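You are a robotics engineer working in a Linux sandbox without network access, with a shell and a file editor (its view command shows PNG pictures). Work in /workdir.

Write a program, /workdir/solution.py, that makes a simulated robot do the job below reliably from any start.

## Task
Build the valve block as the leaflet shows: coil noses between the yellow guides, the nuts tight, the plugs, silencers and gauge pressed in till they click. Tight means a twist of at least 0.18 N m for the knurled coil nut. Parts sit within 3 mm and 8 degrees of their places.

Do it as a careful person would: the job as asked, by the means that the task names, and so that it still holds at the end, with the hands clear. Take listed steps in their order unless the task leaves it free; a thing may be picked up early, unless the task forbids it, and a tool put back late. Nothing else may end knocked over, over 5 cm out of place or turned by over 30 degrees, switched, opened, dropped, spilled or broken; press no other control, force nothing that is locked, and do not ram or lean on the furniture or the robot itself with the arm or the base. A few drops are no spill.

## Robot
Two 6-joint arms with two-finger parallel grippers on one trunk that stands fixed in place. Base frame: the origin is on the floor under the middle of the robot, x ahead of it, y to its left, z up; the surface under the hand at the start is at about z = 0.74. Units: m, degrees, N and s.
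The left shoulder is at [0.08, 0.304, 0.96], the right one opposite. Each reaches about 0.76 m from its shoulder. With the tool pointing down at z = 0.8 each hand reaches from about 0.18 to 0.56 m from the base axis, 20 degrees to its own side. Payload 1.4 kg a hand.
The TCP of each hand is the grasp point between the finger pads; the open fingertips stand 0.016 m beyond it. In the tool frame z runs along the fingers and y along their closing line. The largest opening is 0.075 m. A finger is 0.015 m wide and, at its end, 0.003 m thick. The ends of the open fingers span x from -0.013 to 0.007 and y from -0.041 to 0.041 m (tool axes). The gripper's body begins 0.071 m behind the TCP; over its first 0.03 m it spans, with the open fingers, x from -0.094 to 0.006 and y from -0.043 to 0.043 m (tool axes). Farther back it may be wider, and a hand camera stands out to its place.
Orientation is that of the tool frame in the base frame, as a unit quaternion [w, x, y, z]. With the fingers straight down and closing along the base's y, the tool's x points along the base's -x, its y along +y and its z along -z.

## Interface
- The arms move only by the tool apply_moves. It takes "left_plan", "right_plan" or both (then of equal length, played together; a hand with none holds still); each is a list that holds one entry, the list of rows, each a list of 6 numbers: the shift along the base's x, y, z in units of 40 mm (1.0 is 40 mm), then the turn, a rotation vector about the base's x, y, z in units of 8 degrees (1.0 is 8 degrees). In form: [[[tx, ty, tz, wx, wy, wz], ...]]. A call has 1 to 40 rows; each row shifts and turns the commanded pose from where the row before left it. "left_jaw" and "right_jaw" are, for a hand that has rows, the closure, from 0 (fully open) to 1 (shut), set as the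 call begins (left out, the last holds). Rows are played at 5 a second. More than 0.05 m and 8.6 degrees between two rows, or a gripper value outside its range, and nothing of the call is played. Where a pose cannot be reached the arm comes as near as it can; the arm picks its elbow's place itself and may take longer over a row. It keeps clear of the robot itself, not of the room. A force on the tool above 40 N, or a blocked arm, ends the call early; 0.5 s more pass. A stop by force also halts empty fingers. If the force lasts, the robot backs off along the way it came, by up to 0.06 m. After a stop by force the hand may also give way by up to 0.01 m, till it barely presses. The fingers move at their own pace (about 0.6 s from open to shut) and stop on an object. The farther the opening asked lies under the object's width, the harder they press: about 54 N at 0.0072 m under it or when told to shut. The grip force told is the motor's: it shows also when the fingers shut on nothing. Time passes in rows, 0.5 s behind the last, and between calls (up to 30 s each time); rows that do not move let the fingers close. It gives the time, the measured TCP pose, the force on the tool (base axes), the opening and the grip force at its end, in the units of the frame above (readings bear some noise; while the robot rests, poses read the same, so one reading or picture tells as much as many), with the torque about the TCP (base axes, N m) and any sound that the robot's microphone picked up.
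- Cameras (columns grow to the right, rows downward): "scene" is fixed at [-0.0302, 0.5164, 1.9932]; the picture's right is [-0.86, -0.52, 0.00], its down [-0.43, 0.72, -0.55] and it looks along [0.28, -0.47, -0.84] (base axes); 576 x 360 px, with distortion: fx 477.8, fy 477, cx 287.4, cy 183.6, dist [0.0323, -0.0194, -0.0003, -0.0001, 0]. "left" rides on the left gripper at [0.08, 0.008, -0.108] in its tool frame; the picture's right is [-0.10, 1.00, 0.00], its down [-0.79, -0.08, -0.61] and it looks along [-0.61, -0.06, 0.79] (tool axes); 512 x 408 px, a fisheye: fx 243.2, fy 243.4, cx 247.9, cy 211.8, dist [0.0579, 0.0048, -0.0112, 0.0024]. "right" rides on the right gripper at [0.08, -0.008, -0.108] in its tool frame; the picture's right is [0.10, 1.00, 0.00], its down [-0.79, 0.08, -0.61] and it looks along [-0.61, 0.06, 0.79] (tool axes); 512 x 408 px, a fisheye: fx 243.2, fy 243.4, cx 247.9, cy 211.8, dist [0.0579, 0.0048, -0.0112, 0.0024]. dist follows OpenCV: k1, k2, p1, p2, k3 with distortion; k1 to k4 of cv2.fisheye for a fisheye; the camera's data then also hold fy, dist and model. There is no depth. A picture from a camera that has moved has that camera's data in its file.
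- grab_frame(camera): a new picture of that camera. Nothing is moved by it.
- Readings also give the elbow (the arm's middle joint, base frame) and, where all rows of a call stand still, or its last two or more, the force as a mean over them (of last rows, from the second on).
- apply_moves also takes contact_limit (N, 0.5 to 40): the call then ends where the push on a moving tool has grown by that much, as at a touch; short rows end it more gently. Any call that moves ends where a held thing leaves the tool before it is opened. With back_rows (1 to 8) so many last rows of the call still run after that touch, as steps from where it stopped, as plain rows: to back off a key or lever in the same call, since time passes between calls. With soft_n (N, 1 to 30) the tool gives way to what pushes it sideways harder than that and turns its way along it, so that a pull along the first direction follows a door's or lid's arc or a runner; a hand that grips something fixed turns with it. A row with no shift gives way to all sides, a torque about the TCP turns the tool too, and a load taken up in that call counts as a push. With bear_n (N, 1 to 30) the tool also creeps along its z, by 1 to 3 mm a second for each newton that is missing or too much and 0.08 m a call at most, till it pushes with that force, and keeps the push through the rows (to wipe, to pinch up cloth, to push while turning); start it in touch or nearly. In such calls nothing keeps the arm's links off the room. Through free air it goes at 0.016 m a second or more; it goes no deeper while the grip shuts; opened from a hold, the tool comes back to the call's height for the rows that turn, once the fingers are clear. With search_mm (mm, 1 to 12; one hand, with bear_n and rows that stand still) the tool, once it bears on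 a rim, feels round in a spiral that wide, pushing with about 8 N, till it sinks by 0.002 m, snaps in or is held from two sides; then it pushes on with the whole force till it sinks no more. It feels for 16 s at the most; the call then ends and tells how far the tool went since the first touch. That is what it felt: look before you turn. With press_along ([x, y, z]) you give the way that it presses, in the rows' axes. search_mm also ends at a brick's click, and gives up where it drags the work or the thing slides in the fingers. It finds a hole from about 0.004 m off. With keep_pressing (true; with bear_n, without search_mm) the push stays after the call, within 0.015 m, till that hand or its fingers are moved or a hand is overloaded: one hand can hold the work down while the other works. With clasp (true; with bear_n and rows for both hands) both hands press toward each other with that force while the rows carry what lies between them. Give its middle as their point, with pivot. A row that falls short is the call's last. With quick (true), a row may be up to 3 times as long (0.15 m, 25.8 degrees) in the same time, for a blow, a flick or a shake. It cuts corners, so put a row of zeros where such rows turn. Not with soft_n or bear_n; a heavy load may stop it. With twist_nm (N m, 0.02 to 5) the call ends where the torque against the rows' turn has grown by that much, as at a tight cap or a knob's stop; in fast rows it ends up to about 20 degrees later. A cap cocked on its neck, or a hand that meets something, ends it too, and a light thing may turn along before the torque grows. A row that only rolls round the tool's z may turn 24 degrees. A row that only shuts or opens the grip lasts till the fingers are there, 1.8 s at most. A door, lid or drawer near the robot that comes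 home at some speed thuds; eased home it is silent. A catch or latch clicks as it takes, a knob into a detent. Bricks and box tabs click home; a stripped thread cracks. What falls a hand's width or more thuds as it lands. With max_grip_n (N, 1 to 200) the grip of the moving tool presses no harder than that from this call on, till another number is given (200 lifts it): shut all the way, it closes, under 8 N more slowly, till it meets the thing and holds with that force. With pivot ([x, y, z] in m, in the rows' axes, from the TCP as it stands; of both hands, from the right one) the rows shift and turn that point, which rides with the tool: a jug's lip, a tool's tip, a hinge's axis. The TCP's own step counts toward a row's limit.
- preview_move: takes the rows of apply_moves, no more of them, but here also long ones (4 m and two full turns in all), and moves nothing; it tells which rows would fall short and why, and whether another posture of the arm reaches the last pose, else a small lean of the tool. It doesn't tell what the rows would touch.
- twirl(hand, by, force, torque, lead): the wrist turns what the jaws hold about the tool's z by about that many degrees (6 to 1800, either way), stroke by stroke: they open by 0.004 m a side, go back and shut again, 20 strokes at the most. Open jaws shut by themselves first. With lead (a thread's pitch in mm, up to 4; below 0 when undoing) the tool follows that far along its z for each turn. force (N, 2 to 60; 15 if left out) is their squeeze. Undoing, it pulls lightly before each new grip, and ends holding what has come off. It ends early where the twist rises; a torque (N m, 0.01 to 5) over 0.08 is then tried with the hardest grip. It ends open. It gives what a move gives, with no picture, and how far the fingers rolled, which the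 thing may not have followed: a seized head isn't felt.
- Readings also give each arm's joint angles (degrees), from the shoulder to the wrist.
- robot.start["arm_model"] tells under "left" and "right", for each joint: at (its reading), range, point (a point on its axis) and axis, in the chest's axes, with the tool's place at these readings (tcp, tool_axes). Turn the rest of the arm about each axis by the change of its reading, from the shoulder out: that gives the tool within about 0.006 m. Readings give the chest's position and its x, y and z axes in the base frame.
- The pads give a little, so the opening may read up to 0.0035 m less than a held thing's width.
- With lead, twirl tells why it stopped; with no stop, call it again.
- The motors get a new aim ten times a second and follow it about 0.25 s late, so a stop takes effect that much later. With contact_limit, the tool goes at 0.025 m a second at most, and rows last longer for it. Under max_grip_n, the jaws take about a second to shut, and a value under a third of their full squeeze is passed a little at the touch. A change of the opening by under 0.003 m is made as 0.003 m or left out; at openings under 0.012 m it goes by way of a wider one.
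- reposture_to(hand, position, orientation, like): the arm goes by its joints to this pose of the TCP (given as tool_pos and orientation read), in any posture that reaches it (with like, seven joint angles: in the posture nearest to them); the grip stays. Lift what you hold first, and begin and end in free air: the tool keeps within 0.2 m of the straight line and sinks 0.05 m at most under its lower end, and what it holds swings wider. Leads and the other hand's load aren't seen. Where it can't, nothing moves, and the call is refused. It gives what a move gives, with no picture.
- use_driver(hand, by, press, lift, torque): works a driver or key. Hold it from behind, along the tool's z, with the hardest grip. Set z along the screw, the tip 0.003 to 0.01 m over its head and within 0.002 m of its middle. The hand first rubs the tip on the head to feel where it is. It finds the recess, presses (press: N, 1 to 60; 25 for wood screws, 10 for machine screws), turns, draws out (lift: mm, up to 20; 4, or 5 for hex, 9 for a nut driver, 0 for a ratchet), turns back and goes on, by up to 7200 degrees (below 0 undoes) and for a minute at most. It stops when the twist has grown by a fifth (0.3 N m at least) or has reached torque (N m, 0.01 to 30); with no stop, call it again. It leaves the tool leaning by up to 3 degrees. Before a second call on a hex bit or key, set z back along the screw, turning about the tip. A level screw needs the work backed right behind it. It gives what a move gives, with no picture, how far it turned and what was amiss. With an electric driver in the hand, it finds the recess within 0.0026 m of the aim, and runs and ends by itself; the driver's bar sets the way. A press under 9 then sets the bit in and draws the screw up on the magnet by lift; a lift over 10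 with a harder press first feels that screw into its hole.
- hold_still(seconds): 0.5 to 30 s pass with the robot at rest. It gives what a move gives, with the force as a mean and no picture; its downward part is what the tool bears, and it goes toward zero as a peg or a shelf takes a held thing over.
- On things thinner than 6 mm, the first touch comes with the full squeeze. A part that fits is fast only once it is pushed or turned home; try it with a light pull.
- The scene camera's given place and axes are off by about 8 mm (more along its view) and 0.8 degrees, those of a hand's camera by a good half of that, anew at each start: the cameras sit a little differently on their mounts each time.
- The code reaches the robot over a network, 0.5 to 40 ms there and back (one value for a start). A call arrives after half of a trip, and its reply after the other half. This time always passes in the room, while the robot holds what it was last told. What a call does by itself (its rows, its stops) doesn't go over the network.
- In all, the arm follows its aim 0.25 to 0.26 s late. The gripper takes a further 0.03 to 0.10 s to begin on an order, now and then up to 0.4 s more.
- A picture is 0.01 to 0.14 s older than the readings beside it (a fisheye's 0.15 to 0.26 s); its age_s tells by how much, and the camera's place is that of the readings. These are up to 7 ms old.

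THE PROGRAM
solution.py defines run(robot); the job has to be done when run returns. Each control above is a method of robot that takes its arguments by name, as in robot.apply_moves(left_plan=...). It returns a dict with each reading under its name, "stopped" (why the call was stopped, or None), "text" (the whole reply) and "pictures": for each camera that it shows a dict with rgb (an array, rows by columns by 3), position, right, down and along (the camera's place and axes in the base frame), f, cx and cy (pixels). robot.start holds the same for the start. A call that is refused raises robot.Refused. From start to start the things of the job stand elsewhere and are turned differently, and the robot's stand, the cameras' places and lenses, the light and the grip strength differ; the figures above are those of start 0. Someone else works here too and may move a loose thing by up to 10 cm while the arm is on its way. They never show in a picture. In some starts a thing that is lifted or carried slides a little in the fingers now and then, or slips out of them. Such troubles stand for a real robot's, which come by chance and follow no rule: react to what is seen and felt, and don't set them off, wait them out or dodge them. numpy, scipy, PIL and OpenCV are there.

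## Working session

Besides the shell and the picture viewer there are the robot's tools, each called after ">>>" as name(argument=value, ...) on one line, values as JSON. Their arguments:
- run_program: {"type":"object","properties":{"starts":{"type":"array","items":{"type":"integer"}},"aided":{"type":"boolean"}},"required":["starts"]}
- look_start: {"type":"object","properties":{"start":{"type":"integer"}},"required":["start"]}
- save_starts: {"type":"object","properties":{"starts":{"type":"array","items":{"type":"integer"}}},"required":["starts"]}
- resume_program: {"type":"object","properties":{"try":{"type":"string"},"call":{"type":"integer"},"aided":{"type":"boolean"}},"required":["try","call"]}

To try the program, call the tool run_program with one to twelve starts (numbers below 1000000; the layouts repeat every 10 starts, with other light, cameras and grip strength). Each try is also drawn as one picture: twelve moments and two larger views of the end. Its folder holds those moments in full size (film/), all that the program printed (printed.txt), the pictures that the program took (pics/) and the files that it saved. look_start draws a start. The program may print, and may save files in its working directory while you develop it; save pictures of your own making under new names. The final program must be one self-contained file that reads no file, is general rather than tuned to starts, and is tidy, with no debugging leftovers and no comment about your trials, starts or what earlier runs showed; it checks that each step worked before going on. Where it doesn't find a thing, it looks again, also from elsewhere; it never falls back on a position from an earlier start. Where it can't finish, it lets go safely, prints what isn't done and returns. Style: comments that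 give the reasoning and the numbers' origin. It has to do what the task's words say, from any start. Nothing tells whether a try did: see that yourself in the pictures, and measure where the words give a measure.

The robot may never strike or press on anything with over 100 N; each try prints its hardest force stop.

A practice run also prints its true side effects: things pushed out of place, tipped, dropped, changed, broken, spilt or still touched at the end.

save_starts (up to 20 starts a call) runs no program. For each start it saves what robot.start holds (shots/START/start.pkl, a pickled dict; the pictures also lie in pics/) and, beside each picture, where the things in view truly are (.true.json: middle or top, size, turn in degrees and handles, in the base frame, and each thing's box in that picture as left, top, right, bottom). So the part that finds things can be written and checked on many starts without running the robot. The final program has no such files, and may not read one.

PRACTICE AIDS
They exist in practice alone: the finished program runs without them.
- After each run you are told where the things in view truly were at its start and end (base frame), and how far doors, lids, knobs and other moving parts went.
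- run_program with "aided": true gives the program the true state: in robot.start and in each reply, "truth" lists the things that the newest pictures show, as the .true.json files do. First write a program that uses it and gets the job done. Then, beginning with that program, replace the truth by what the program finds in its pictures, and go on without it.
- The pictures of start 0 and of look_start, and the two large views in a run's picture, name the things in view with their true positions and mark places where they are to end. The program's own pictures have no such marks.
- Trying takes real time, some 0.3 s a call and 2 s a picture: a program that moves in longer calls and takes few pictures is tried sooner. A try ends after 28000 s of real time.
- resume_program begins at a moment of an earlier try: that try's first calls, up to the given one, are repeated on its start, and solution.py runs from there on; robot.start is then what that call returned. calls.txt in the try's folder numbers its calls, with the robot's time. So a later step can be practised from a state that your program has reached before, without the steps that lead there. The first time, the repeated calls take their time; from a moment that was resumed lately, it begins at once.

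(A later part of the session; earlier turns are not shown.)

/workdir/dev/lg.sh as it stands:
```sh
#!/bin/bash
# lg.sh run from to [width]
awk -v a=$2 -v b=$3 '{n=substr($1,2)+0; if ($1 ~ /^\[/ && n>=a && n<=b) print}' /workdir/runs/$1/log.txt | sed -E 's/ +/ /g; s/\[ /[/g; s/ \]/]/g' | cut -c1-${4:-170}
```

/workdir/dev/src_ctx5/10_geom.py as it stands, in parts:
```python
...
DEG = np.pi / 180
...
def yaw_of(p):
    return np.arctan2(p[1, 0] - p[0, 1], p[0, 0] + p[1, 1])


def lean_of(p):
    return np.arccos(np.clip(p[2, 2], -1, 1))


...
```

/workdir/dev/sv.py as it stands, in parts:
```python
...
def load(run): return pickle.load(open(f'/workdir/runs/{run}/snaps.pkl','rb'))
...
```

>>> run_program(starts=[10,11,12,13,14,15,16,17,18,19], aided=true)

```text
start 10: the program ran to its end; ended at 1019 s after 394 calls; force stops 0; side effects: none; picture: runs/013_start10/film.png
truly, at the start (base frame, m): valve manifold middle [0.448, -0.192, 0.791], turned 7.0 degrees; solenoid coil middle [0.538, 0.142, 0.765], turned -73.0 degrees; solenoid coil middle [0.555, 0.085, 0.765], turned -73.0 degrees; solenoid coil middle [0.572, 0.027, 0.765], turned -73.0 degrees; knurled coil nut middle [0.474, 0.123, 0.758], turned -73.0 degrees; knurled coil nut middle [0.492, 0.066, 0.758], turned -73.0 degrees; knurled coil nut middle [0.509, 0.023, 0.759], turned 107.0 degrees; indicator plug middle [0.455, -0.372, 0.764], turned -90.0 degrees; indicator plug middle [0.445, -0.417, 0.764], turned -118.0 degrees; indicator plug middle [0.443, -0.496, 0.764], turned 96.0 degrees; silencer middle [0.521, -0.372, 0.773], turned -90.0 degrees; silencer middle [0.522, -0.432, 0.773], turned -90.0 degrees; pressure gauge middle [0.522, -0.492, 0.771], turned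 -90.0 degrees; fittings holder middle [0.492, -0.432, 0.752], turned -90.0 degrees; solenoid holder middle [0.526, 0.076, 0.749], turned -73.0 degrees
truly, at the end (base frame, m): valve manifold middle [0.448, -0.192, 0.791], turned 7.0 degrees; solenoid coil middle [0.445, -0.173, 0.817], turned 7.0 degrees; solenoid coil middle [0.388, -0.18, 0.817], turned 7.0 degrees; solenoid coil middle [0.503, -0.165, 0.817], turned 7.0 degrees; knurled coil nut middle [0.387, -0.174, 0.84], turned -16.0 degrees; knurled coil nut middle [0.291, -0.056, 0.753], turned -143.0 degrees; knurled coil nut middle [0.445, -0.166, 0.84], turned -96.0 degrees; indicator plug middle [0.455, -0.372, 0.764], turned -90.0 degrees; indicator plug middle [0.445, -0.417, 0.764], turned -118.0 degrees; indicator plug middle [0.443, -0.496, 0.764], turned 96.0 degrees; silencer middle [0.521, -0.372, 0.773], turned -90.0 degrees; silencer middle [0.522, -0.432, 0.773], turned -90.0 degrees; pressure gauge middle [0.522, -0.492, 0.771], turned -90.0 degrees; solenoid holder middle [0.526, 0.076, 0.749], turned -73.0 degrees; fittings holder middle [0.492, -0.432, 0.752], turned -90.0 degrees
Giving up: a step failed again and again
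Not done: 1 of 3 nuts.
Not done: 3 of 3 plugs.
Not done: 2 of 2 silencers.
Not done: 1 of 1 gauges.
home 5

start 11: the program ran to its end; ended at 1349 s after 598 calls; force stops 0; side effects: none; picture: runs/013_start11/film.png
truly, at the start (base frame, m): valve manifold middle [0.53, 0.104, 0.791], turned 99.0 degrees; solenoid coil middle [0.598, 0.462, 0.765], turned -70.0 degrees; solenoid coil middle [0.618, 0.406, 0.765], turned -70.0 degrees; solenoid coil middle [0.639, 0.349, 0.765], turned -70.0 degrees; knurled coil nut middle [0.541, 0.462, 0.758], turned -47.0 degrees; knurled coil nut middle [0.556, 0.383, 0.758], turned -70.0 degrees; knurled coil nut middle [0.577, 0.327, 0.758], turned -70.0 degrees; indicator plug middle [0.435, -0.125, 0.764], turned -74.0 degrees; indicator plug middle [0.452, -0.182, 0.764], turned -74.0 degrees; indicator plug middle [0.469, -0.24, 0.764], turned -74.0 degrees; silencer middle [0.498, -0.106, 0.773], turned -74.0 degrees; silencer middle [0.515, -0.163, 0.773], turned -74.0 degrees; pressure gauge middle [0.532, -0.221, 0.771], turned -74.0 degrees; fittings holder middle [0.486, -0.172, 0.752], turned -74.0 degrees; solenoid holder middle [0.59, 0.396, 0.749], turned -70.0 degrees
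truly, at the end (base frame, m): valve manifold middle [0.53, 0.104, 0.791], turned 99.0 degrees; solenoid coil middle [0.519, 0.043, 0.817], turned 101.0 degrees; solenoid coil middle [0.51, 0.101, 0.817], turned 98.0 degrees; solenoid coil middle [0.501, 0.159, 0.817], turned 98.0 degrees; knurled coil nut middle [0.504, 0.1, 0.84], turned -112.0 degrees; knurled coil nut middle [0.513, 0.043, 0.84], turned -120.0 degrees; knurled coil nut middle [0.496, 0.157, 0.84], turned -103.0 degrees; indicator plug middle [0.568, 0.11, 0.795], turned -80.0 degrees; indicator plug middle [0.576, 0.052, 0.795], turned -81.0 degrees; indicator plug middle [0.505, -0.12, 0.771], turned -85.0 degrees; silencer middle [0.562, -0.009, 0.827], turned -72.0 degrees; silencer middle [0.566, -0.064, 0.803], turned -74.0 degrees; pressure gauge middle [0.571, -0.118, 0.778], turned -80.0 degrees; fittings holder middle [0.536, -0.056, 0.784], turned -85.0 degrees
Giving up: a step failed again and again
Not done: 1 of 3 plugs.
Not done: 2 of 2 silencers.
Not done: 1 of 1 gauges.
home 8

start 12: the program ran to its end; ended at 222 s after 55 calls; force stops 0; side effects: none; picture: runs/013_start12/film.png
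truly, at the start (base frame, m): valve manifold middle [0.439, -0.182, 0.791], turned -2.0 degrees; solenoid coil middle [0.453, 0.282, 0.765], turned -66.0 degrees; solenoid coil middle [0.477, 0.227, 0.765], turned -66.0 degrees; solenoid coil middle [0.502, 0.172, 0.765], turned -66.0 degrees; knurled coil nut middle [0.393, 0.255, 0.758], turned -66.0 degrees; knurled coil nut middle [0.403, 0.189, 0.758], turned 56.0 degrees; knurled coil nut middle [0.425, 0.133, 0.758], turned 112.0 degrees; indicator plug middle [0.432, -0.316, 0.764], turned -80.0 degrees; indicator plug middle [0.442, -0.375, 0.764], turned -80.0 degrees; indicator plug middle [0.452, -0.434, 0.764], turned -80.0 degrees; silencer middle [0.497, -0.305, 0.773], turned -80.0 degrees; silencer middle [0.507, -0.364, 0.773], turned -80.0 degrees; pressure gauge middle [0.517, -0.423, 0.771], turned -80.0 degrees; solenoid holder middle [0.45, 0.215, 0.749], turned -66.0 degrees; fittings holder middle [0.477, -0.369, 0.752], turned -80.0 degrees
truly, at the end (base frame, m): valve manifold middle [0.439, -0.182, 0.791], turned -2.0 degrees; solenoid coil middle [0.453, 0.282, 0.765], turned -66.0 degrees; solenoid coil middle [0.477, 0.227, 0.765], turned -66.0 degrees; solenoid coil middle [0.497, -0.164, 0.817], turned -2.0 degrees; knurled coil nut middle [0.393, 0.255, 0.758], turned -66.0 degrees; knurled coil nut middle [0.402, 0.189, 0.758], turned 56.0 degrees; knurled coil nut middle [0.425, 0.133, 0.758], turned 112.0 degrees; indicator plug middle [0.432, -0.316, 0.764], turned -80.0 degrees; indicator plug middle [0.442, -0.375, 0.764], turned -80.0 degrees; indicator plug middle [0.452, -0.434, 0.764], turned -80.0 degrees; silencer middle [0.497, -0.305, 0.773], turned -80.0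 degrees; silencer middle [0.507, -0.364, 0.773], turned -80.0 degrees; pressure gauge middle [0.517, -0.423, 0.771], turned -80.0 degrees; solenoid holder middle [0.45, 0.215, 0.749], turned -66.0 degrees; fittings holder middle [0.477, -0.369, 0.752], turned -80.0 degrees
Giving up: a step failed again and again
Not done: 2 of 3 coils.
Not done: 3 of 3 nuts.
Not done: 3 of 3 plugs.
Not done: 2 of 2 silencers.
Not done: 1 of 1 gauges.
home 1

start 13: the program ran to its end; ended at 1624 s after 774 calls; force stops 0; side effects: none; picture: runs/013_start13/film.png
truly, at the start (base frame, m): valve manifold middle [0.548, 0.109, 0.791], turned 94.0 degrees; solenoid coil middle [0.649, 0.446, 0.765], turned -103.0 degrees; solenoid coil middle [0.636, 0.388, 0.765], turned -103.0 degrees; solenoid coil middle [0.622, 0.329, 0.765], turned -103.0 degrees; knurled coil nut middle [0.564, 0.447, 0.758], turned -176.0 degrees; knurled coil nut middle [0.571, 0.403, 0.758], turned -103.0 degrees; knurled coil nut middle [0.558, 0.344, 0.758], turned -103.0 degrees; indicator plug middle [0.443, -0.126, 0.764], turned -77.0 degrees; indicator plug middle [0.441, -0.204, 0.764], turned 158.0 degrees; indicator plug middle [0.469, -0.243, 0.764], turned -77.0 degrees; silencer middle [0.507, -0.112, 0.773], turned -77.0 degrees; silencer middle [0.521, -0.17, 0.773], turned -77.0 degrees; pressure gauge middle [0.534, -0.229, 0.771], turned -77.0 degrees; fittings holder middle [0.491, -0.177, 0.752], turned -77.0 degrees; solenoid holder middle [0.606, 0.395, 0.749], turned -103.0 degrees
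truly, at the end (base frame, m): valve manifold middle [0.548, 0.109, 0.791], turned 94.0 degrees; solenoid coil middle [0.524, 0.165, 0.817], turned 93.0 degrees; solenoid coil middle [0.529, 0.107, 0.817], turned 93.0 degrees; solenoid coil middle [0.532, 0.05, 0.817], turned 91.0 degrees; knurled coil nut middle [0.522, 0.107, 0.84], turned 148.0 degrees; knurled coil nut middle [0.526, 0.049, 0.84], turned -165.0 degrees; knurled coil nut middle [0.518, 0.165, 0.84], turned 75.0 degrees; indicator plug middle [0.586, 0.111, 0.795], turned -86.0 degrees; indicator plug middle [0.59, 0.053, 0.795], turned 94.0 degrees; indicator plug middle [0.583, 0.169, 0.795], turned -86.0 degrees; silencer middle [0.538, 0.226, 0.796], turned -69.0 degrees; silencer middle [0.498, 0.224, 0.796], turned -119.0 degrees; pressure gauge middle [0.534, -0.01, 0.794], turned -38.0 degrees; fittings holder middle [0.491, -0.177, 0.752], turned -77.0 degrees; solenoid holder middle [0.606, 0.395, 0.749], turned -103.0 degrees
home 12

start 14: the program ran to its end; ended at 1911 s after 984 calls; force stops 0; side effects: none; picture: runs/013_start14/film.png
truly, at the start (base frame, m): valve manifold middle [0.546, -0.014, 0.791], turned -127.0 degrees; solenoid coil middle [0.544, 0.328, 0.765], turned -158.0 degrees; solenoid coil middle [0.523, 0.284, 0.765], turned -122.0 degrees; solenoid coil middle [0.491, 0.233, 0.765], turned -122.0 degrees; knurled coil nut middle [0.499, 0.369, 0.758], turned -122.0 degrees; knurled coil nut middle [0.448, 0.321, 0.758], turned 79.0 degrees; knurled coil nut middle [0.435, 0.268, 0.758], turned -122.0 degrees; indicator plug middle [0.561, -0.243, 0.764], turned -99.0 degrees; indicator plug middle [0.552, -0.302, 0.764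], turned -99.0 degrees; indicator plug middle [0.543, -0.361, 0.764], turned -99.0 degrees; silencer middle [0.627, -0.253, 0.773], turned -99.0 degrees; silencer middle [0.617, -0.313, 0.773], turned -99.0 degrees; pressure gauge middle [0.608, -0.372, 0.771], turned -99.0 degrees; solenoid holder middle [0.498, 0.299, 0.749], turned -122.0 degrees
truly, at the end (base frame, m): valve manifold middle [0.547, -0.014, 0.791], turned -127.0 degrees; solenoid coil middle [0.528, -0.073, 0.817], turned -125.0 degrees; solenoid coil middle [0.563, -0.026, 0.817], turned -125.0 degrees; solenoid coil middle [0.598, 0.02, 0.817], turned -129.0 degrees; knurled coil nut middle [0.533, -0.076, 0.84], turned 122.0 degrees; knurled coil nut middle [0.567, -0.03, 0.84], turned 13.0 degrees; knurled coil nut middle [0.602, 0.016, 0.84], turned -78.0 degrees; indicator plug middle [0.551, 0.055, 0.795], turned -127.0 degrees; indicator plug middle [0.516, 0.008, 0.795], turned -127.0 degrees; silencer middle [0.478, -0.11, 0.796], turned 8.0 degrees; silencer middle [0.51, -0.134, 0.796], turned -83.0 degrees; pressure gauge middle [0.635, 0.067, 0.794], turned 79.0 degrees; solenoid holder middle [0.497, 0.3, 0.749], turned -122.0 degrees; fittings holder middle [0.587, -0.308, 0.752], turned -99.0 degrees
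home 12

start 15: the program ran to its end; ended at 1615 s after 892 calls; force stops 0; side effects: none; picture: runs/013_start15/film.png
truly, at the start (base frame, m): valve manifold middle [0.557, 0.02, 0.791], turned -144.0 degrees; solenoid coil middle [0.531, 0.372, 0.765], turned -64.0 degrees; solenoid coil middle [0.557, 0.318, 0.765], turned -64.0 degrees; solenoid coil middle [0.583, 0.264, 0.765], turned -64.0 degrees; knurled coil nut middle [0.471, 0.344, 0.758], turned -64.0 degrees; knurled coil nut middle [0.497, 0.29, 0.758], turned -64.0 degrees; knurled coil nut middle [0.499, 0.243, 0.758], turned 47.0 degrees; indicator plug middle [0.443, -0.22, 0.764], turned -100.0 degrees; indicator plug middle [0.423, -0.259, 0.764], turned 97.0 degrees; indicator plug middle [0.421, -0.338, 0.764], turned -100.0 degrees; silencer middle [0.508, -0.232, 0.773], turned -100.0 degrees; silencer middle [0.497, -0.291, 0.773], turned -100.0 degrees; pressure gauge middle [0.486, -0.35, 0.771], turned -100.0 degrees; fittings holder middle [0.467, -0.285, 0.752], turned -100.0 degrees; solenoid holder middle [0.53, 0.305, 0.749], turned -64.0 degrees
truly, at the end (base frame, m): valve manifold middle [0.557, 0.02, 0.791], turned -144.0 degrees; solenoid coil middle [0.522, -0.031, 0.817], turned -143.0 degrees; solenoid coil middle [0.616, 0.038, 0.817], turned -144.0 degrees; solenoid coil middle [0.57, 0.004, 0.817], turned -141.0 degrees; knurled coil nut middle [0.526, -0.035, 0.84], turned -121.0 degrees; knurled coil nut middle [0.573, -0.001, 0.84], turned -37.0 degrees; knurled coil nut middle [0.619, 0.034, 0.84], turned 63.0 degrees; indicator plug middle [0.534, 0.051, 0.794], turned -144.0 degrees; indicator plug middle [0.581, 0.085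, 0.794], turned 36.0 degrees; indicator plug middle [0.488, 0.016, 0.795], turned -144.0 degrees; silencer middle [0.464, -0.052, 0.796], turned 50.0 degrees; silencer middle [0.488, -0.085, 0.796], turned -81.0 degrees; pressure gauge middle [0.665, 0.073, 0.794], turned 42.0 degrees; fittings holder middle [0.467, -0.285, 0.752], turned -100.0 degrees; solenoid holder middle [0.53, 0.306, 0.749], turned -64.0 degrees
home 12

start 16: the program ran to its end; ended at 1345 s after 566 calls; force stops 0; side effects: none; picture: runs/013_start16/film.png
truly, at the start (base frame, m): valve manifold middle [0.454, -0.18, 0.791], turned 157.0 degrees; solenoid coil middle [0.565, 0.172, 0.765], turned -59.0 degrees; solenoid coil middle [0.586, 0.11, 0.765], turned -116.0 degrees; solenoid coil middle [0.627, 0.069, 0.765], turned -59.0 degrees; knurled coil nut middle [0.514, 0.153, 0.759], turned -87.0 degrees; knurled coil nut middle [0.539, 0.087, 0.758], turned -59.0 degrees; knurled coil nut middle [0.57, 0.035, 0.758], turned -59.0 degrees; indicator plug middle [0.442, -0.346, 0.764], turned 161.0 degrees; indicator plug middle [0.425, -0.403, 0.764], turned -89.0 degrees; indicator plug middle [0.426, -0.463, 0.764], turned -89.0 degrees; silencer middle [0.489, -0.342, 0.773], turned -89.0 degrees; silencer middle [0.489, -0.386, 0.773], turned -47.0 degrees; pressure gauge middle [0.492, -0.462, 0.771], turned -89.0 degrees; fittings holder middle [0.461, -0.403, 0.752], turned -89.0 degrees; solenoid holder middle [0.57, 0.105, 0.749], turned -59.0 degrees
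truly, at the end (base frame, m): valve manifold middle [0.454, -0.18, 0.791], turned 157.0 degrees; solenoid coil middle [0.446, -0.199, 0.817], turned 157.0 degrees; solenoid coil middle [0.5, -0.221, 0.817], turned 158.0 degrees; solenoid coil middle [0.393, -0.176, 0.817], turned 157.0 degrees; knurled coil nut middle [0.444, -0.204, 0.84], turned -121.0 degrees; knurled coil nut middle [0.498, -0.226, 0.84], turned -43.0 degrees; knurled coil nut middle [0.39, -0.181, 0.84], turned -55.0 degrees; indicator plug middle [0.522, -0.167, 0.795], turned 157.0 degrees; indicator plug middle [0.469, -0.145, 0.794], turned -23.0 degrees; indicator plug middle [0.415, -0.122, 0.795], turned -23.0 degrees; silencer middle [0.329, -0.174, 0.796], turned -33.0 degrees; silencer middle [0.344, -0.137, 0.796], turned -1.0 degrees; pressure gauge middle [0.554, -0.246, 0.794], turned -79.0 degrees; fittings holder middle [0.46, -0.403, 0.752], turned -89.0 degrees; solenoid holder middle [0.57, 0.105, 0.749], turned -59.0 degrees
home 12

start 17: the program ran to its end; ended at 1506 s after 790 calls; force stops 0; side effects: none; picture: runs/013_start17/film.png
truly, at the start (base frame, m): valve manifold middle [0.585, 0.125, 0.791], turned -167.0 degrees; solenoid coil middle [0.599, 0.459, 0.765], turned -114.0 degrees; solenoid coil middle [0.575, 0.404, 0.765], turned -114.0 degrees; solenoid coil middle [0.55, 0.35, 0.765], turned -114.0 degrees; knurled coil nut middle [0.523, 0.483, 0.758], turned -18.0 degrees; knurled coil nut middle [0.514, 0.431, 0.758], turned -114.0 degrees; knurled coil nut middle [0.49, 0.376, 0.758], turned -114.0 degrees; indicator plug middle [0.522, -0.077, 0.764], turned -118.0 degrees; indicator plug middle [0.493, -0.13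, 0.764], turned -118.0 degrees; indicator plug middle [0.465, -0.183, 0.764], turned -118.0 degrees; silencer middle [0.58, -0.109, 0.773], turned -118.0 degrees; silencer middle [0.558, -0.177, 0.773], turned -102.0 degrees; pressure gauge middle [0.523, -0.214, 0.771], turned -118.0 degrees; solenoid holder middle [0.547, 0.417, 0.749], turned -114.0 degrees; fittings holder middle [0.525, -0.147, 0.752], turned -118.0 degrees
truly, at the end (base frame, m): valve manifold middle [0.584, 0.125, 0.791], turned -167.0 degrees; solenoid coil middle [0.533, 0.092, 0.817], turned -165.0 degrees; solenoid coil middle [0.589, 0.106, 0.817], turned -165.0 degrees; solenoid coil middle [0.646, 0.119, 0.817], turned -165.0 degrees; knurled coil nut middle [0.534, 0.087, 0.84], turned 85.0 degrees; knurled coil nut middle [0.59, 0.1, 0.84], turned 179.0 degrees; knurled coil nut middle [0.647, 0.113, 0.84], turned 120.0 degrees; indicator plug middle [0.576, 0.162, 0.795], turned -166.0 degrees; indicator plug middle [0.632, 0.175, 0.795], turned -167.0 degrees; indicator plug middle [0.519, 0.149, 0.795], turned -167.0 degrees; silencer middle [0.479, 0.057, 0.796], turned -105.0 degrees; silencer middle [0.47, 0.096, 0.796], turned -9.0 degrees; pressure gauge middle [0.704, 0.131, 0.794], turned -136.0 degrees; fittings holder middle [0.51, -0.133, 0.752], turned -119.0 degrees; solenoid holder middle [0.547, 0.417, 0.749], turned -114.0 degrees
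home 12

start 18: the program ran to its end; ended at 1189 s after 525 calls; force stops 0; side effects: none; picture: runs/013_start18/film.png
truly, at the start (base frame, m): valve manifold middle [0.404, -0.239, 0.791], turned -179.0 degrees; solenoid coil middle [0.447, 0.153, 0.765], turned -53.0 degrees; solenoid coil middle [0.483, 0.105, 0.765], turned -53.0 degrees; solenoid coil middle [0.521, 0.036, 0.765], turned 81.0 degrees; knurled coil nut middle [0.394, 0.113, 0.758], turned -53.0 degrees; knurled coil nut middle [0.432, 0.052, 0.759], turned 114.0 degrees; knurled coil nut middle [0.467, 0.018, 0.758], turned -53.0 degrees; indicator plug middle [0.367, -0.372, 0.764], turned -79.0 degrees; indicator plug middle [0.356, -0.417, 0.764], turned 15.0 degrees; indicator plug middle [0.389, -0.49, 0.764], turned -79.0 degrees; silencer middle [0.432, -0.36, 0.773], turned -79.0 degrees; silencer middle [0.443, -0.419, 0.773], turned -79.0 degrees; pressure gauge middle [0.454, -0.478, 0.771], turned -79.0 degrees; solenoid holder middle [0.459, 0.087, 0.749], turned -53.0 degrees; fittings holder middle [0.413, -0.425, 0.752], turned -79.0 degrees
truly, at the end (base frame, m): valve manifold middle [0.404, -0.239, 0.791], turned -179.0 degrees; solenoid coil middle [0.347, -0.26, 0.817], turned -180.0 degrees; solenoid coil middle [0.462, -0.258, 0.817], turned -179.0 degrees; solenoid coil middle [0.405, -0.259, 0.817], turned -180.0 degrees; knurled coil nut middle [0.463, -0.264, 0.84], turned -151.0 degrees; knurled coil nut middle [0.347, -0.266, 0.84], turned -164.0 degrees; knurled coil nut middle [0.405, -0.265, 0.84], turned -134.0 degrees; indicator plug middle [0.462, -0.2, 0.795], turned 1.0 degrees; indicator plug middle [0.346, -0.202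, 0.795], turned 1.0 degrees; indicator plug middle [0.404, -0.201, 0.794], turned 1.0 degrees; silencer middle [0.287, -0.284, 0.796], turned -80.0 degrees; silencer middle [0.286, -0.244, 0.796], turned -100.0 degrees; pressure gauge middle [0.523, -0.259, 0.794], turned -118.0 degrees; fittings holder middle [0.413, -0.425, 0.752], turned -79.0 degrees; solenoid holder middle [0.459, 0.087, 0.749], turned -53.0 degrees
home 12

start 19: the program ran to its end; ended at 1434 s after 658 calls; force stops 0; side effects: none; picture: runs/013_start19/film.png
truly, at the start (base frame, m): valve manifold middle [0.5, -0.156, 0.791], turned 158.0 degrees; solenoid coil middle [0.572, 0.2, 0.765], turned -102.0 degrees; solenoid coil middle [0.559, 0.142, 0.765], turned -102.0 degrees; solenoid coil middle [0.546, 0.083, 0.765], turned -102.0 degrees; knurled coil nut middle [0.507, 0.214, 0.758], turned -102.0 degrees; knurled coil nut middle [0.494, 0.156, 0.758], turned -102.0 degrees; knurled coil nut middle [0.49, 0.112, 0.758], turned 72.0 degrees; indicator plug middle [0.574, -0.334, 0.764], turned -89.0 degrees; indicator plug middle [0.574, -0.394, 0.764], turned -89.0 degrees; indicator plug middle [0.575, -0.454, 0.764], turned -89.0 degrees; silencer middle [0.64, -0.333, 0.773], turned -89.0 degrees; silencer middle [0.64, -0.393, 0.773], turned -89.0 degrees; pressure gauge middle [0.641, -0.453, 0.771], turned -89.0 degrees; solenoid holder middle [0.529, 0.148, 0.749], turned -102.0 degrees; fittings holder middle [0.61, -0.393, 0.752], turned -89.0 degrees
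truly, at the end (base frame, m): valve manifold middle [0.5, -0.156, 0.791], turned 158.0 degrees; solenoid coil middle [0.492, -0.175, 0.817], turned 158.0 degrees; solenoid coil middle [0.438, -0.153, 0.817], turned 158.0 degrees; solenoid coil middle [0.546, -0.196, 0.817], turned 159.0 degrees; knurled coil nut middle [0.49, -0.18, 0.84], turned -65.0 degrees; knurled coil nut middle [0.436, -0.159, 0.84], turned -86.0 degrees; knurled coil nut middle [0.544, -0.202, 0.84], turned 81.0 degrees; indicator plug middle [0.568, -0.143, 0.795], turned -23.0 degrees; indicator plug middle [0.513, -0.121, 0.794], turned -22.0 degrees; indicator plug middle [0.46, -0.099, 0.794], turned -21.0 degrees; silencer middle [0.389, -0.115, 0.796], turned -3.0 degrees; silencer middle [0.374, -0.152, 0.796], turned -62.0 degrees; pressure gauge middle [0.601, -0.22, 0.794], turned -72.0 degrees; solenoid holder middle [0.529, 0.148, 0.749], turned -102.0 degrees
home 12
```

```bash
cd /workdir; cat > dev/tr.sh <<'E'
#!/bin/bash
for d in /workdir/runs/$1_start*; do echo "== ${d##*/} $(grep -c '] take ' $d/log.txt) takes, $(grep -c feel_in $d/log.txt) feels, $(grep -c '] hunt' $d/log.txt) hunts, $(grep -c thud $d/log.txt) thuds $(grep -o 'WALL [0-9]*' $d/log.txt)"; grep -E "TROUBLE|Traceback" $d/log.txt | sed -E 's/TROUBLE //; s/; the commanded.*//' | cut -c1-110 | awk '{k=$0; sub(/^[^]]*\]/,"",k); if(k==p){n++}else{if(n)print "   x"n+1; print; n=0}; p=k} END{if(n)print "   x"n+1}'; done
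E
chmod +x dev/tr.sh; dev/tr.sh 013
```

```text
== 013_start10 9 takes, 3 feels, 3 hunts, 0 thuds WALL 1688
[194 455] the part slipped out of the fingers
[375 966] the nut does not go in
[385 987] no grip brings a nut to its place
   x5
[393 1008] a step failed again and again
== 013_start11 13 takes, 1 feels, 0 hunts, 0 thuds WALL 2230
[587 1296] no grip brings a plug to its place
   x6
[597 1339] a step failed again and again
== 013_start12 2 takes, 0 feels, 0 hunts, 0 thuds WALL 421
[44 123] no grip brings a coil to its place
   x6
[54 205] a step failed again and again
== 013_start13 16 takes, 1 feels, 0 hunts, 0 thuds WALL 2725
== 013_start14 16 takes, 5 feels, 0 hunts, 0 thuds WALL 3294
[472 994] the fingers missed the nut
   x3
== 013_start15 15 takes, 1 feels, 0 hunts, 0 thuds WALL 2704
[357 593] stopped in row 7 (left hand): the held thing left the tool
== 013_start16 16 takes, 1 feels, 0 hunts, 0 thuds WALL 2267
== 013_start17 14 takes, 0 feels, 1 hunts, 0 thuds WALL 2600
[171 321] stopped in row 1 (left hand): the held thing left the tool
[623 1216] the plug is caught
   x2
== 013_start18 12 takes, 2 feels, 0 hunts, 0 thuds WALL 2027
== 013_start19 18 takes, 1 feels, 0 hunts, 0 thuds WALL 2418
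```

```bash
cd /workdir; dev/lg.sh 013_start10 180 215 190 | cut -c1-190
```

```text
[180 430] play r 4 tool [449.2 -168.3 855.] F [0.5 1.2 0.9] w 36.7
[180 430] TURN 28.5 200 0.38 0.9
[181 432] play r 7 tool [448. -169.6 885.3] F [-0.3 -0.6 -0.7] w 36.7
[182 432] look ma0.75/1058 seen 2 sh-1.00 tool [448.2 -170. 885.3] ERR [-0.1 0.2 7.7] tilt 0 TRUE [0.2 -0. -0.5] yaw -104 
[182 432] MEASURE nut 0.1 sh 0.76 ERR [-0.1 0.1 0.6] tilt 0 TRUE [0.2 -0. -0.5] yaw -104
[182 432] fit_part nut [393. -179. 833.]
[182 432] fetch nut [393. -179. 833.]
[182 432] take right nut w25.6 tilt25 [487. 70. 750.]
[183 442] play r 18 tool [484.8 65.5 842.7] F [-2.2 -1.6 0.3] w 36.7
[184 442] look so0.71/198 ma0.46/26 seen 2 sh0.73 tool [485. 64.2 843.2] ERR [0. 1.3 0.1] tilt 0 
[185 445] play r 9 tool [480.7 62.1 795.1] F [0.9 0.9 -0.4] w 36.7
[186 445] look nu0.64/75 nu0.73/79 ma1.00/7 so0.68/161 seen 2 sh0.64 tool [482.7 61. 794.8] ERR [1.5 -0.4 0.2] tilt 0 
[187 447] play r 6 tool [482.1 60.7 768.8] F [-1.4 -1.6 0.3] w 36.7
[188 447] look nu0.56/77 nu0.77/65 so0.70/155 seen 2 sh0.56 tool [482.8 60.4 769.1] ERR [2. -0.6 0.3] tilt 0 
[189 448] play r 2 tool [483.8 63.6 773.3] F [-2.2 -1.7 0.8] w 36.7
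[190 449] play r 2 tool [483.6 62.8 769.6] F [-1.1 -1.4 0.7] w 36.7
[191 450] play r 1 tool [483.9 62.9 769.9] F [-0.4 -1.4 0.1] w 24.7
[192 452] play r 8 tool [481.9 59.9 786.1] F [0.4 0.5 -1.6] w 24.5
[192 452] insert right [393. -179. 833.]
[192 452] carry_to right [393. -179. 833.] 23.8 90
[193 454] TEXT apply_moves stopped in row 4 (right hand): the held thing left the tool; the commanded pose is now the measured one
[194 455] TROUBLE the part slipped out of the fingers
[194 455] recover
[195 456] play r 1 tool [481.2 12.3 803.9] F [0.4 0.5 0.9] w 11.1
[196 458] play r 6 tool [480.2 11.8 828.4] F [0.5 0.5 -0.5] w 11.1
[196 458] fit_part nut [393. -179. 833.]
[196 458] fetch nut [393. -179. 833.]
[196 458] take right nut w25.6 tilt25 [467. 121. 750.]
[197 464] play r 13 tool [461.8 119.6 836.7] F [4.4 6.1 0.1] w 37.1
[198 464] look so0.68/225 ma0.86/28 seen 1 sh0.71 tool [461.6 119.2 835.9] ERR [2. 0.6 0.1] tilt 0 
[199 466] play r 8 tool [462.6 119.5 799.5] F [-0.1 0.2 0.1] w 37.1
[200 466] look nu0.64/78 ma0.88/8 so0.72/222 seen 1 sh0.64 tool [462.7 120.2 799.4] ERR [1.7 0.7 0.2] tilt 0 
[201 468] play r 7 tool [462.4 121.3 775.7] F [-0.8 0.2 0.8] w 37.1
[202 468] look nu0.53/78 so0.70/216 seen 1 sh0.53 tool [461.7 122. 776.2] ERR [1.3 1.3 0.2] tilt 0 
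[203 470] play r 2 tool [461.7 122. 770.2] F [-3.3 -3. 1.2] w 37.1
[204 470] play r 1 tool [462.5 122.3 771.2] F [0.9 -1.2 -0.4] w 25.0
[205 472] play r 8 tool [460.4 118.9 787.8] F [-0.2 0.5 -0.5] w 24.8
[205 472] insert right [393. -179. 833.]
[205 472] carry_to right [393. -179. 833.] 23.8 90
[206 478] play r 25 foot [-0.5 -1.7 26.1] lean [-0. 0.5] yaw -0.0 F [-0.7 -0.4 -0.1] w 24.8
[207 478] look ma0.81/1197 seen 1 sh0.98 foot [-1.2 0.1 27.4] lean [-0.2 2.4] yaw -0.0 ERR [-0. 0.2 0.9] tilt 3 TRUE [-1.2 0.2 26.5] yaw -2 grip [6.2 0. 18.5]
[208 480] play r 7 foot [-0.2 -1.4 15.7] lean [-0. 0.8] yaw 0.0 F [-0.6 0.6 0.2] w 24.8
[209 480] look ma0.80/1182 seen 1 sh0.94 foot [-0.1 -1.2 15.7] lean [-0.1 1.] yaw -0.0 ERR [0.3 0.8 1.2] tilt 2 TRUE [-0.5 -1.9 14.5] yaw -2 grip [6.2 0.1 18.6]
[210 482] play r 2 foot [-0.1 -0.1 12.] lean [0.1 -0.4] yaw 0.0 F [-0.2 0.3 0.3] w 24.8
[210 482] press [394. -182. 859.] 4
[211 484] play r 12 foot [-0.4 1.1 7.9] lean [0.2 -0.4] yaw -0.0 F [0.5 0.2 1.5] w 24.7
[211 484] start_nut right
[212 489] play r 19 foot [-0.3 1.1 7.9] lean [-0.5 0.3] yaw 0.0 F [-0.6 0.3 -1.1] w 24.7
[213 491] play r 7 foot [0.3 0.6 8.8] lean [-0.7 0.4] yaw 0.0 F [0.6 1.2 -4.5] w 24.7
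[214 492] play r 2 foot [-0.6 0.7 7.8] lean [-0.3 0.3] yaw 0.0 F [-4.8 -0.9 -2.1] w 24.7
[214 492] PULL True 0.9 foot [-0.6 0.7 7.8] lean [-0.3 0.3] yaw 0.0
[214 492] let_go right placed
[215 493] play r 1 foot [-0.1 0.3 7.7] lean [-0.4 0.3] yaw 0.0 F [-0.4 0.5 -0.1] w 36.7
```

```bash
cd /workdir; dev/lg.sh 013_start12 1 48 150 | grep -v " play " 
```

```text
[2 2] survey
[12 24] take_stock
[12 24] look_at 230 0
[12 24] park right
[15 36] look ho0.53/102 ma0.74/595 seen 0 sh-1.00 tool [448.1 209.7 878.5] 
[15 36] look_at 230 0
[15 36] park left
[18 53] look ho0.32/71 ma0.83/1300 seen 0 sh-1.00 tool [448.5 -293.9 870.1] 
[18 53] build
[18 53] fit_part coil [488. -164. 803.]
[18 53] fetch coil [488. -164. 803.]
[18 53] take right coil w24 tilt50 [512. 172. 750.]
[20 78] look so0.95/21 seen 2 sh0.47 tool [504.7 170.7 882.7] ERR [1.6 1.4 0.] tilt 0 
[22 85] look co0.94/119 co0.80/173 co0.80/174 so0.76/38 seen 3 sh0.95 tool [504.8 169.7 806.3] ERR [-2.7 4. -0.1] tilt 0 
[24 87] look co0.67/88 co0.80/171 co0.70/171 so0.74/50 seen 3 sh0.67 tool [504.5 170.1 778.5] ERR [-2.9 3.7 0.1] tilt 0 
[30 95] insert right [488. -164. 803.]
[30 95] carry_to right [488. -164. 803.] 53.5 0
[32 100] look ma0.76/1177 seen 1 sh0.85 foot [-0.5 -1.4 54.9] lean [0.2 1.3] yaw -0.0 ERR [0.1 0.9 0.6] tilt 0 TRUE [-0.6 -1.9 54.4] yaw 0 grip [13.2 
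[34 102] look ma0.74/1219 seen 1 sh0.78 foot [-0.1 -1.9 43.5] lean [-0. -0.] yaw 0.1 ERR [0.5 0. 0.1] tilt 1 TRUE [-0.6 -1.9 43.4] yaw 0 grip [13.1 -0
[36 104] press [487. -168. 860.] 4
[37 107] press [487. -168. 824.] 8
[38 111] let_go right placed
[41 114] look ma0.72/1170 seen 0 sh-1.00 tool [484.8 -168.6 852.7] ERR [-1. 0.7 -0.1] tilt 0 TRUE [-0.7 0.1 -0.6] yaw 0 
[41 114] MEASURE coil -0.4 sh 0.68 ERR [0.5 -0.1 0.2] tilt 0 TRUE [-0.7 0.1 -0.6] yaw 0
[41 114] fit_part coil [372. -156. 803.]
[41 114] fetch coil [372. -156. 803.]
[41 114] take left coil w42.5 tilt40 [461. 283. 750.]
[41 114] park right
[44 123] look so0.36/155 ma0.58/461 seen 1 sh0.12 tool [454.1 282.9 863.7] ERR [-3.4 3.8 0.] tilt 0 
[44 123] TROUBLE no grip brings a coil to its place
[44 123] recover
[46 142] fit_part coil [372. -156. 803.]
[46 142] fetch coil [372. -156. 803.]
[46 142] TROUBLE no grip brings a coil to its place
[46 142] recover
[48 158] fit_part coil [372. -156. 803.]
[48 158] fetch coil [372. -156. 803.]
[48 158] TROUBLE no grip brings a coil to its place
[48 158] recover
```

```bash
cd /workdir/dev; python3 sv.py 013_start12 2 2 15 20 44 18; python3 - <<'E'
from sv import *
S=load('013_start12')
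for e in S:
    if e['n'] in(15,41,44): print(e['n'],[(b[0][:4],b[1][:3,3].round().tolist(),round(yaw_of(b[1])/DEG),round(lean_of(b[1])/DEG)) for b in e['bodies'] if b[0] not in('plug','silencer','gauge')])
E
```

```text
15 [('mani', [428.0, -186.0, 740.0], -4, 0), ('leaf', [628.0, -175.0, 746.0], 5, 30), ('hold', [453.0, 213.0, 740.0], 112, 0), ('hold', [449.0, -294.0, 740.0], 98, 0)]
41 [('mani', [428.0, -186.0, 740.0], -4, 0), ('leaf', [628.0, -175.0, 746.0], 5, 30), ('sole', [450.0, 214.0, 740.0], -68, 0), ('fitt', [461.0, -374.0, 740.0], -82, 0), ('coil', [486.0, -163.0, 802.0], -3, 0), ('coil', [461.0, 283.0, 750.0], -68, 1), ('coil', [484.0, 228.0, 750.0], -68, 0), ('nut', [425.0, 129.0, 750.0], 0, 2), ('nut', [396.0, 256.0, 750.0], 0, 0), ('nut', [405.0, 189.0, 750.0], 0, 1)]
44 [('mani', [428.0, -186.0, 740.0], -4, 0), ('leaf', [628.0, -175.0, 746.0], 5, 30), ('sole', [450.0, 214.0, 740.0], -68, 0), ('fitt', [461.0, -374.0, 740.0], -82, 0), ('coil', [488.0, -164.0, 802.0], -3, 0), ('coil', [461.0, 284.0, 750.0], -68, 0), ('coil', [484.0, 228.0, 750.0], -68, 0), ('nut', [425.0, 129.0, 750.0], 0, 2), ('nut', [396.0, 256.0, 750.0], 0, 0), ('nut', [405.0, 180.0, 750.0], 0, 2)]
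```

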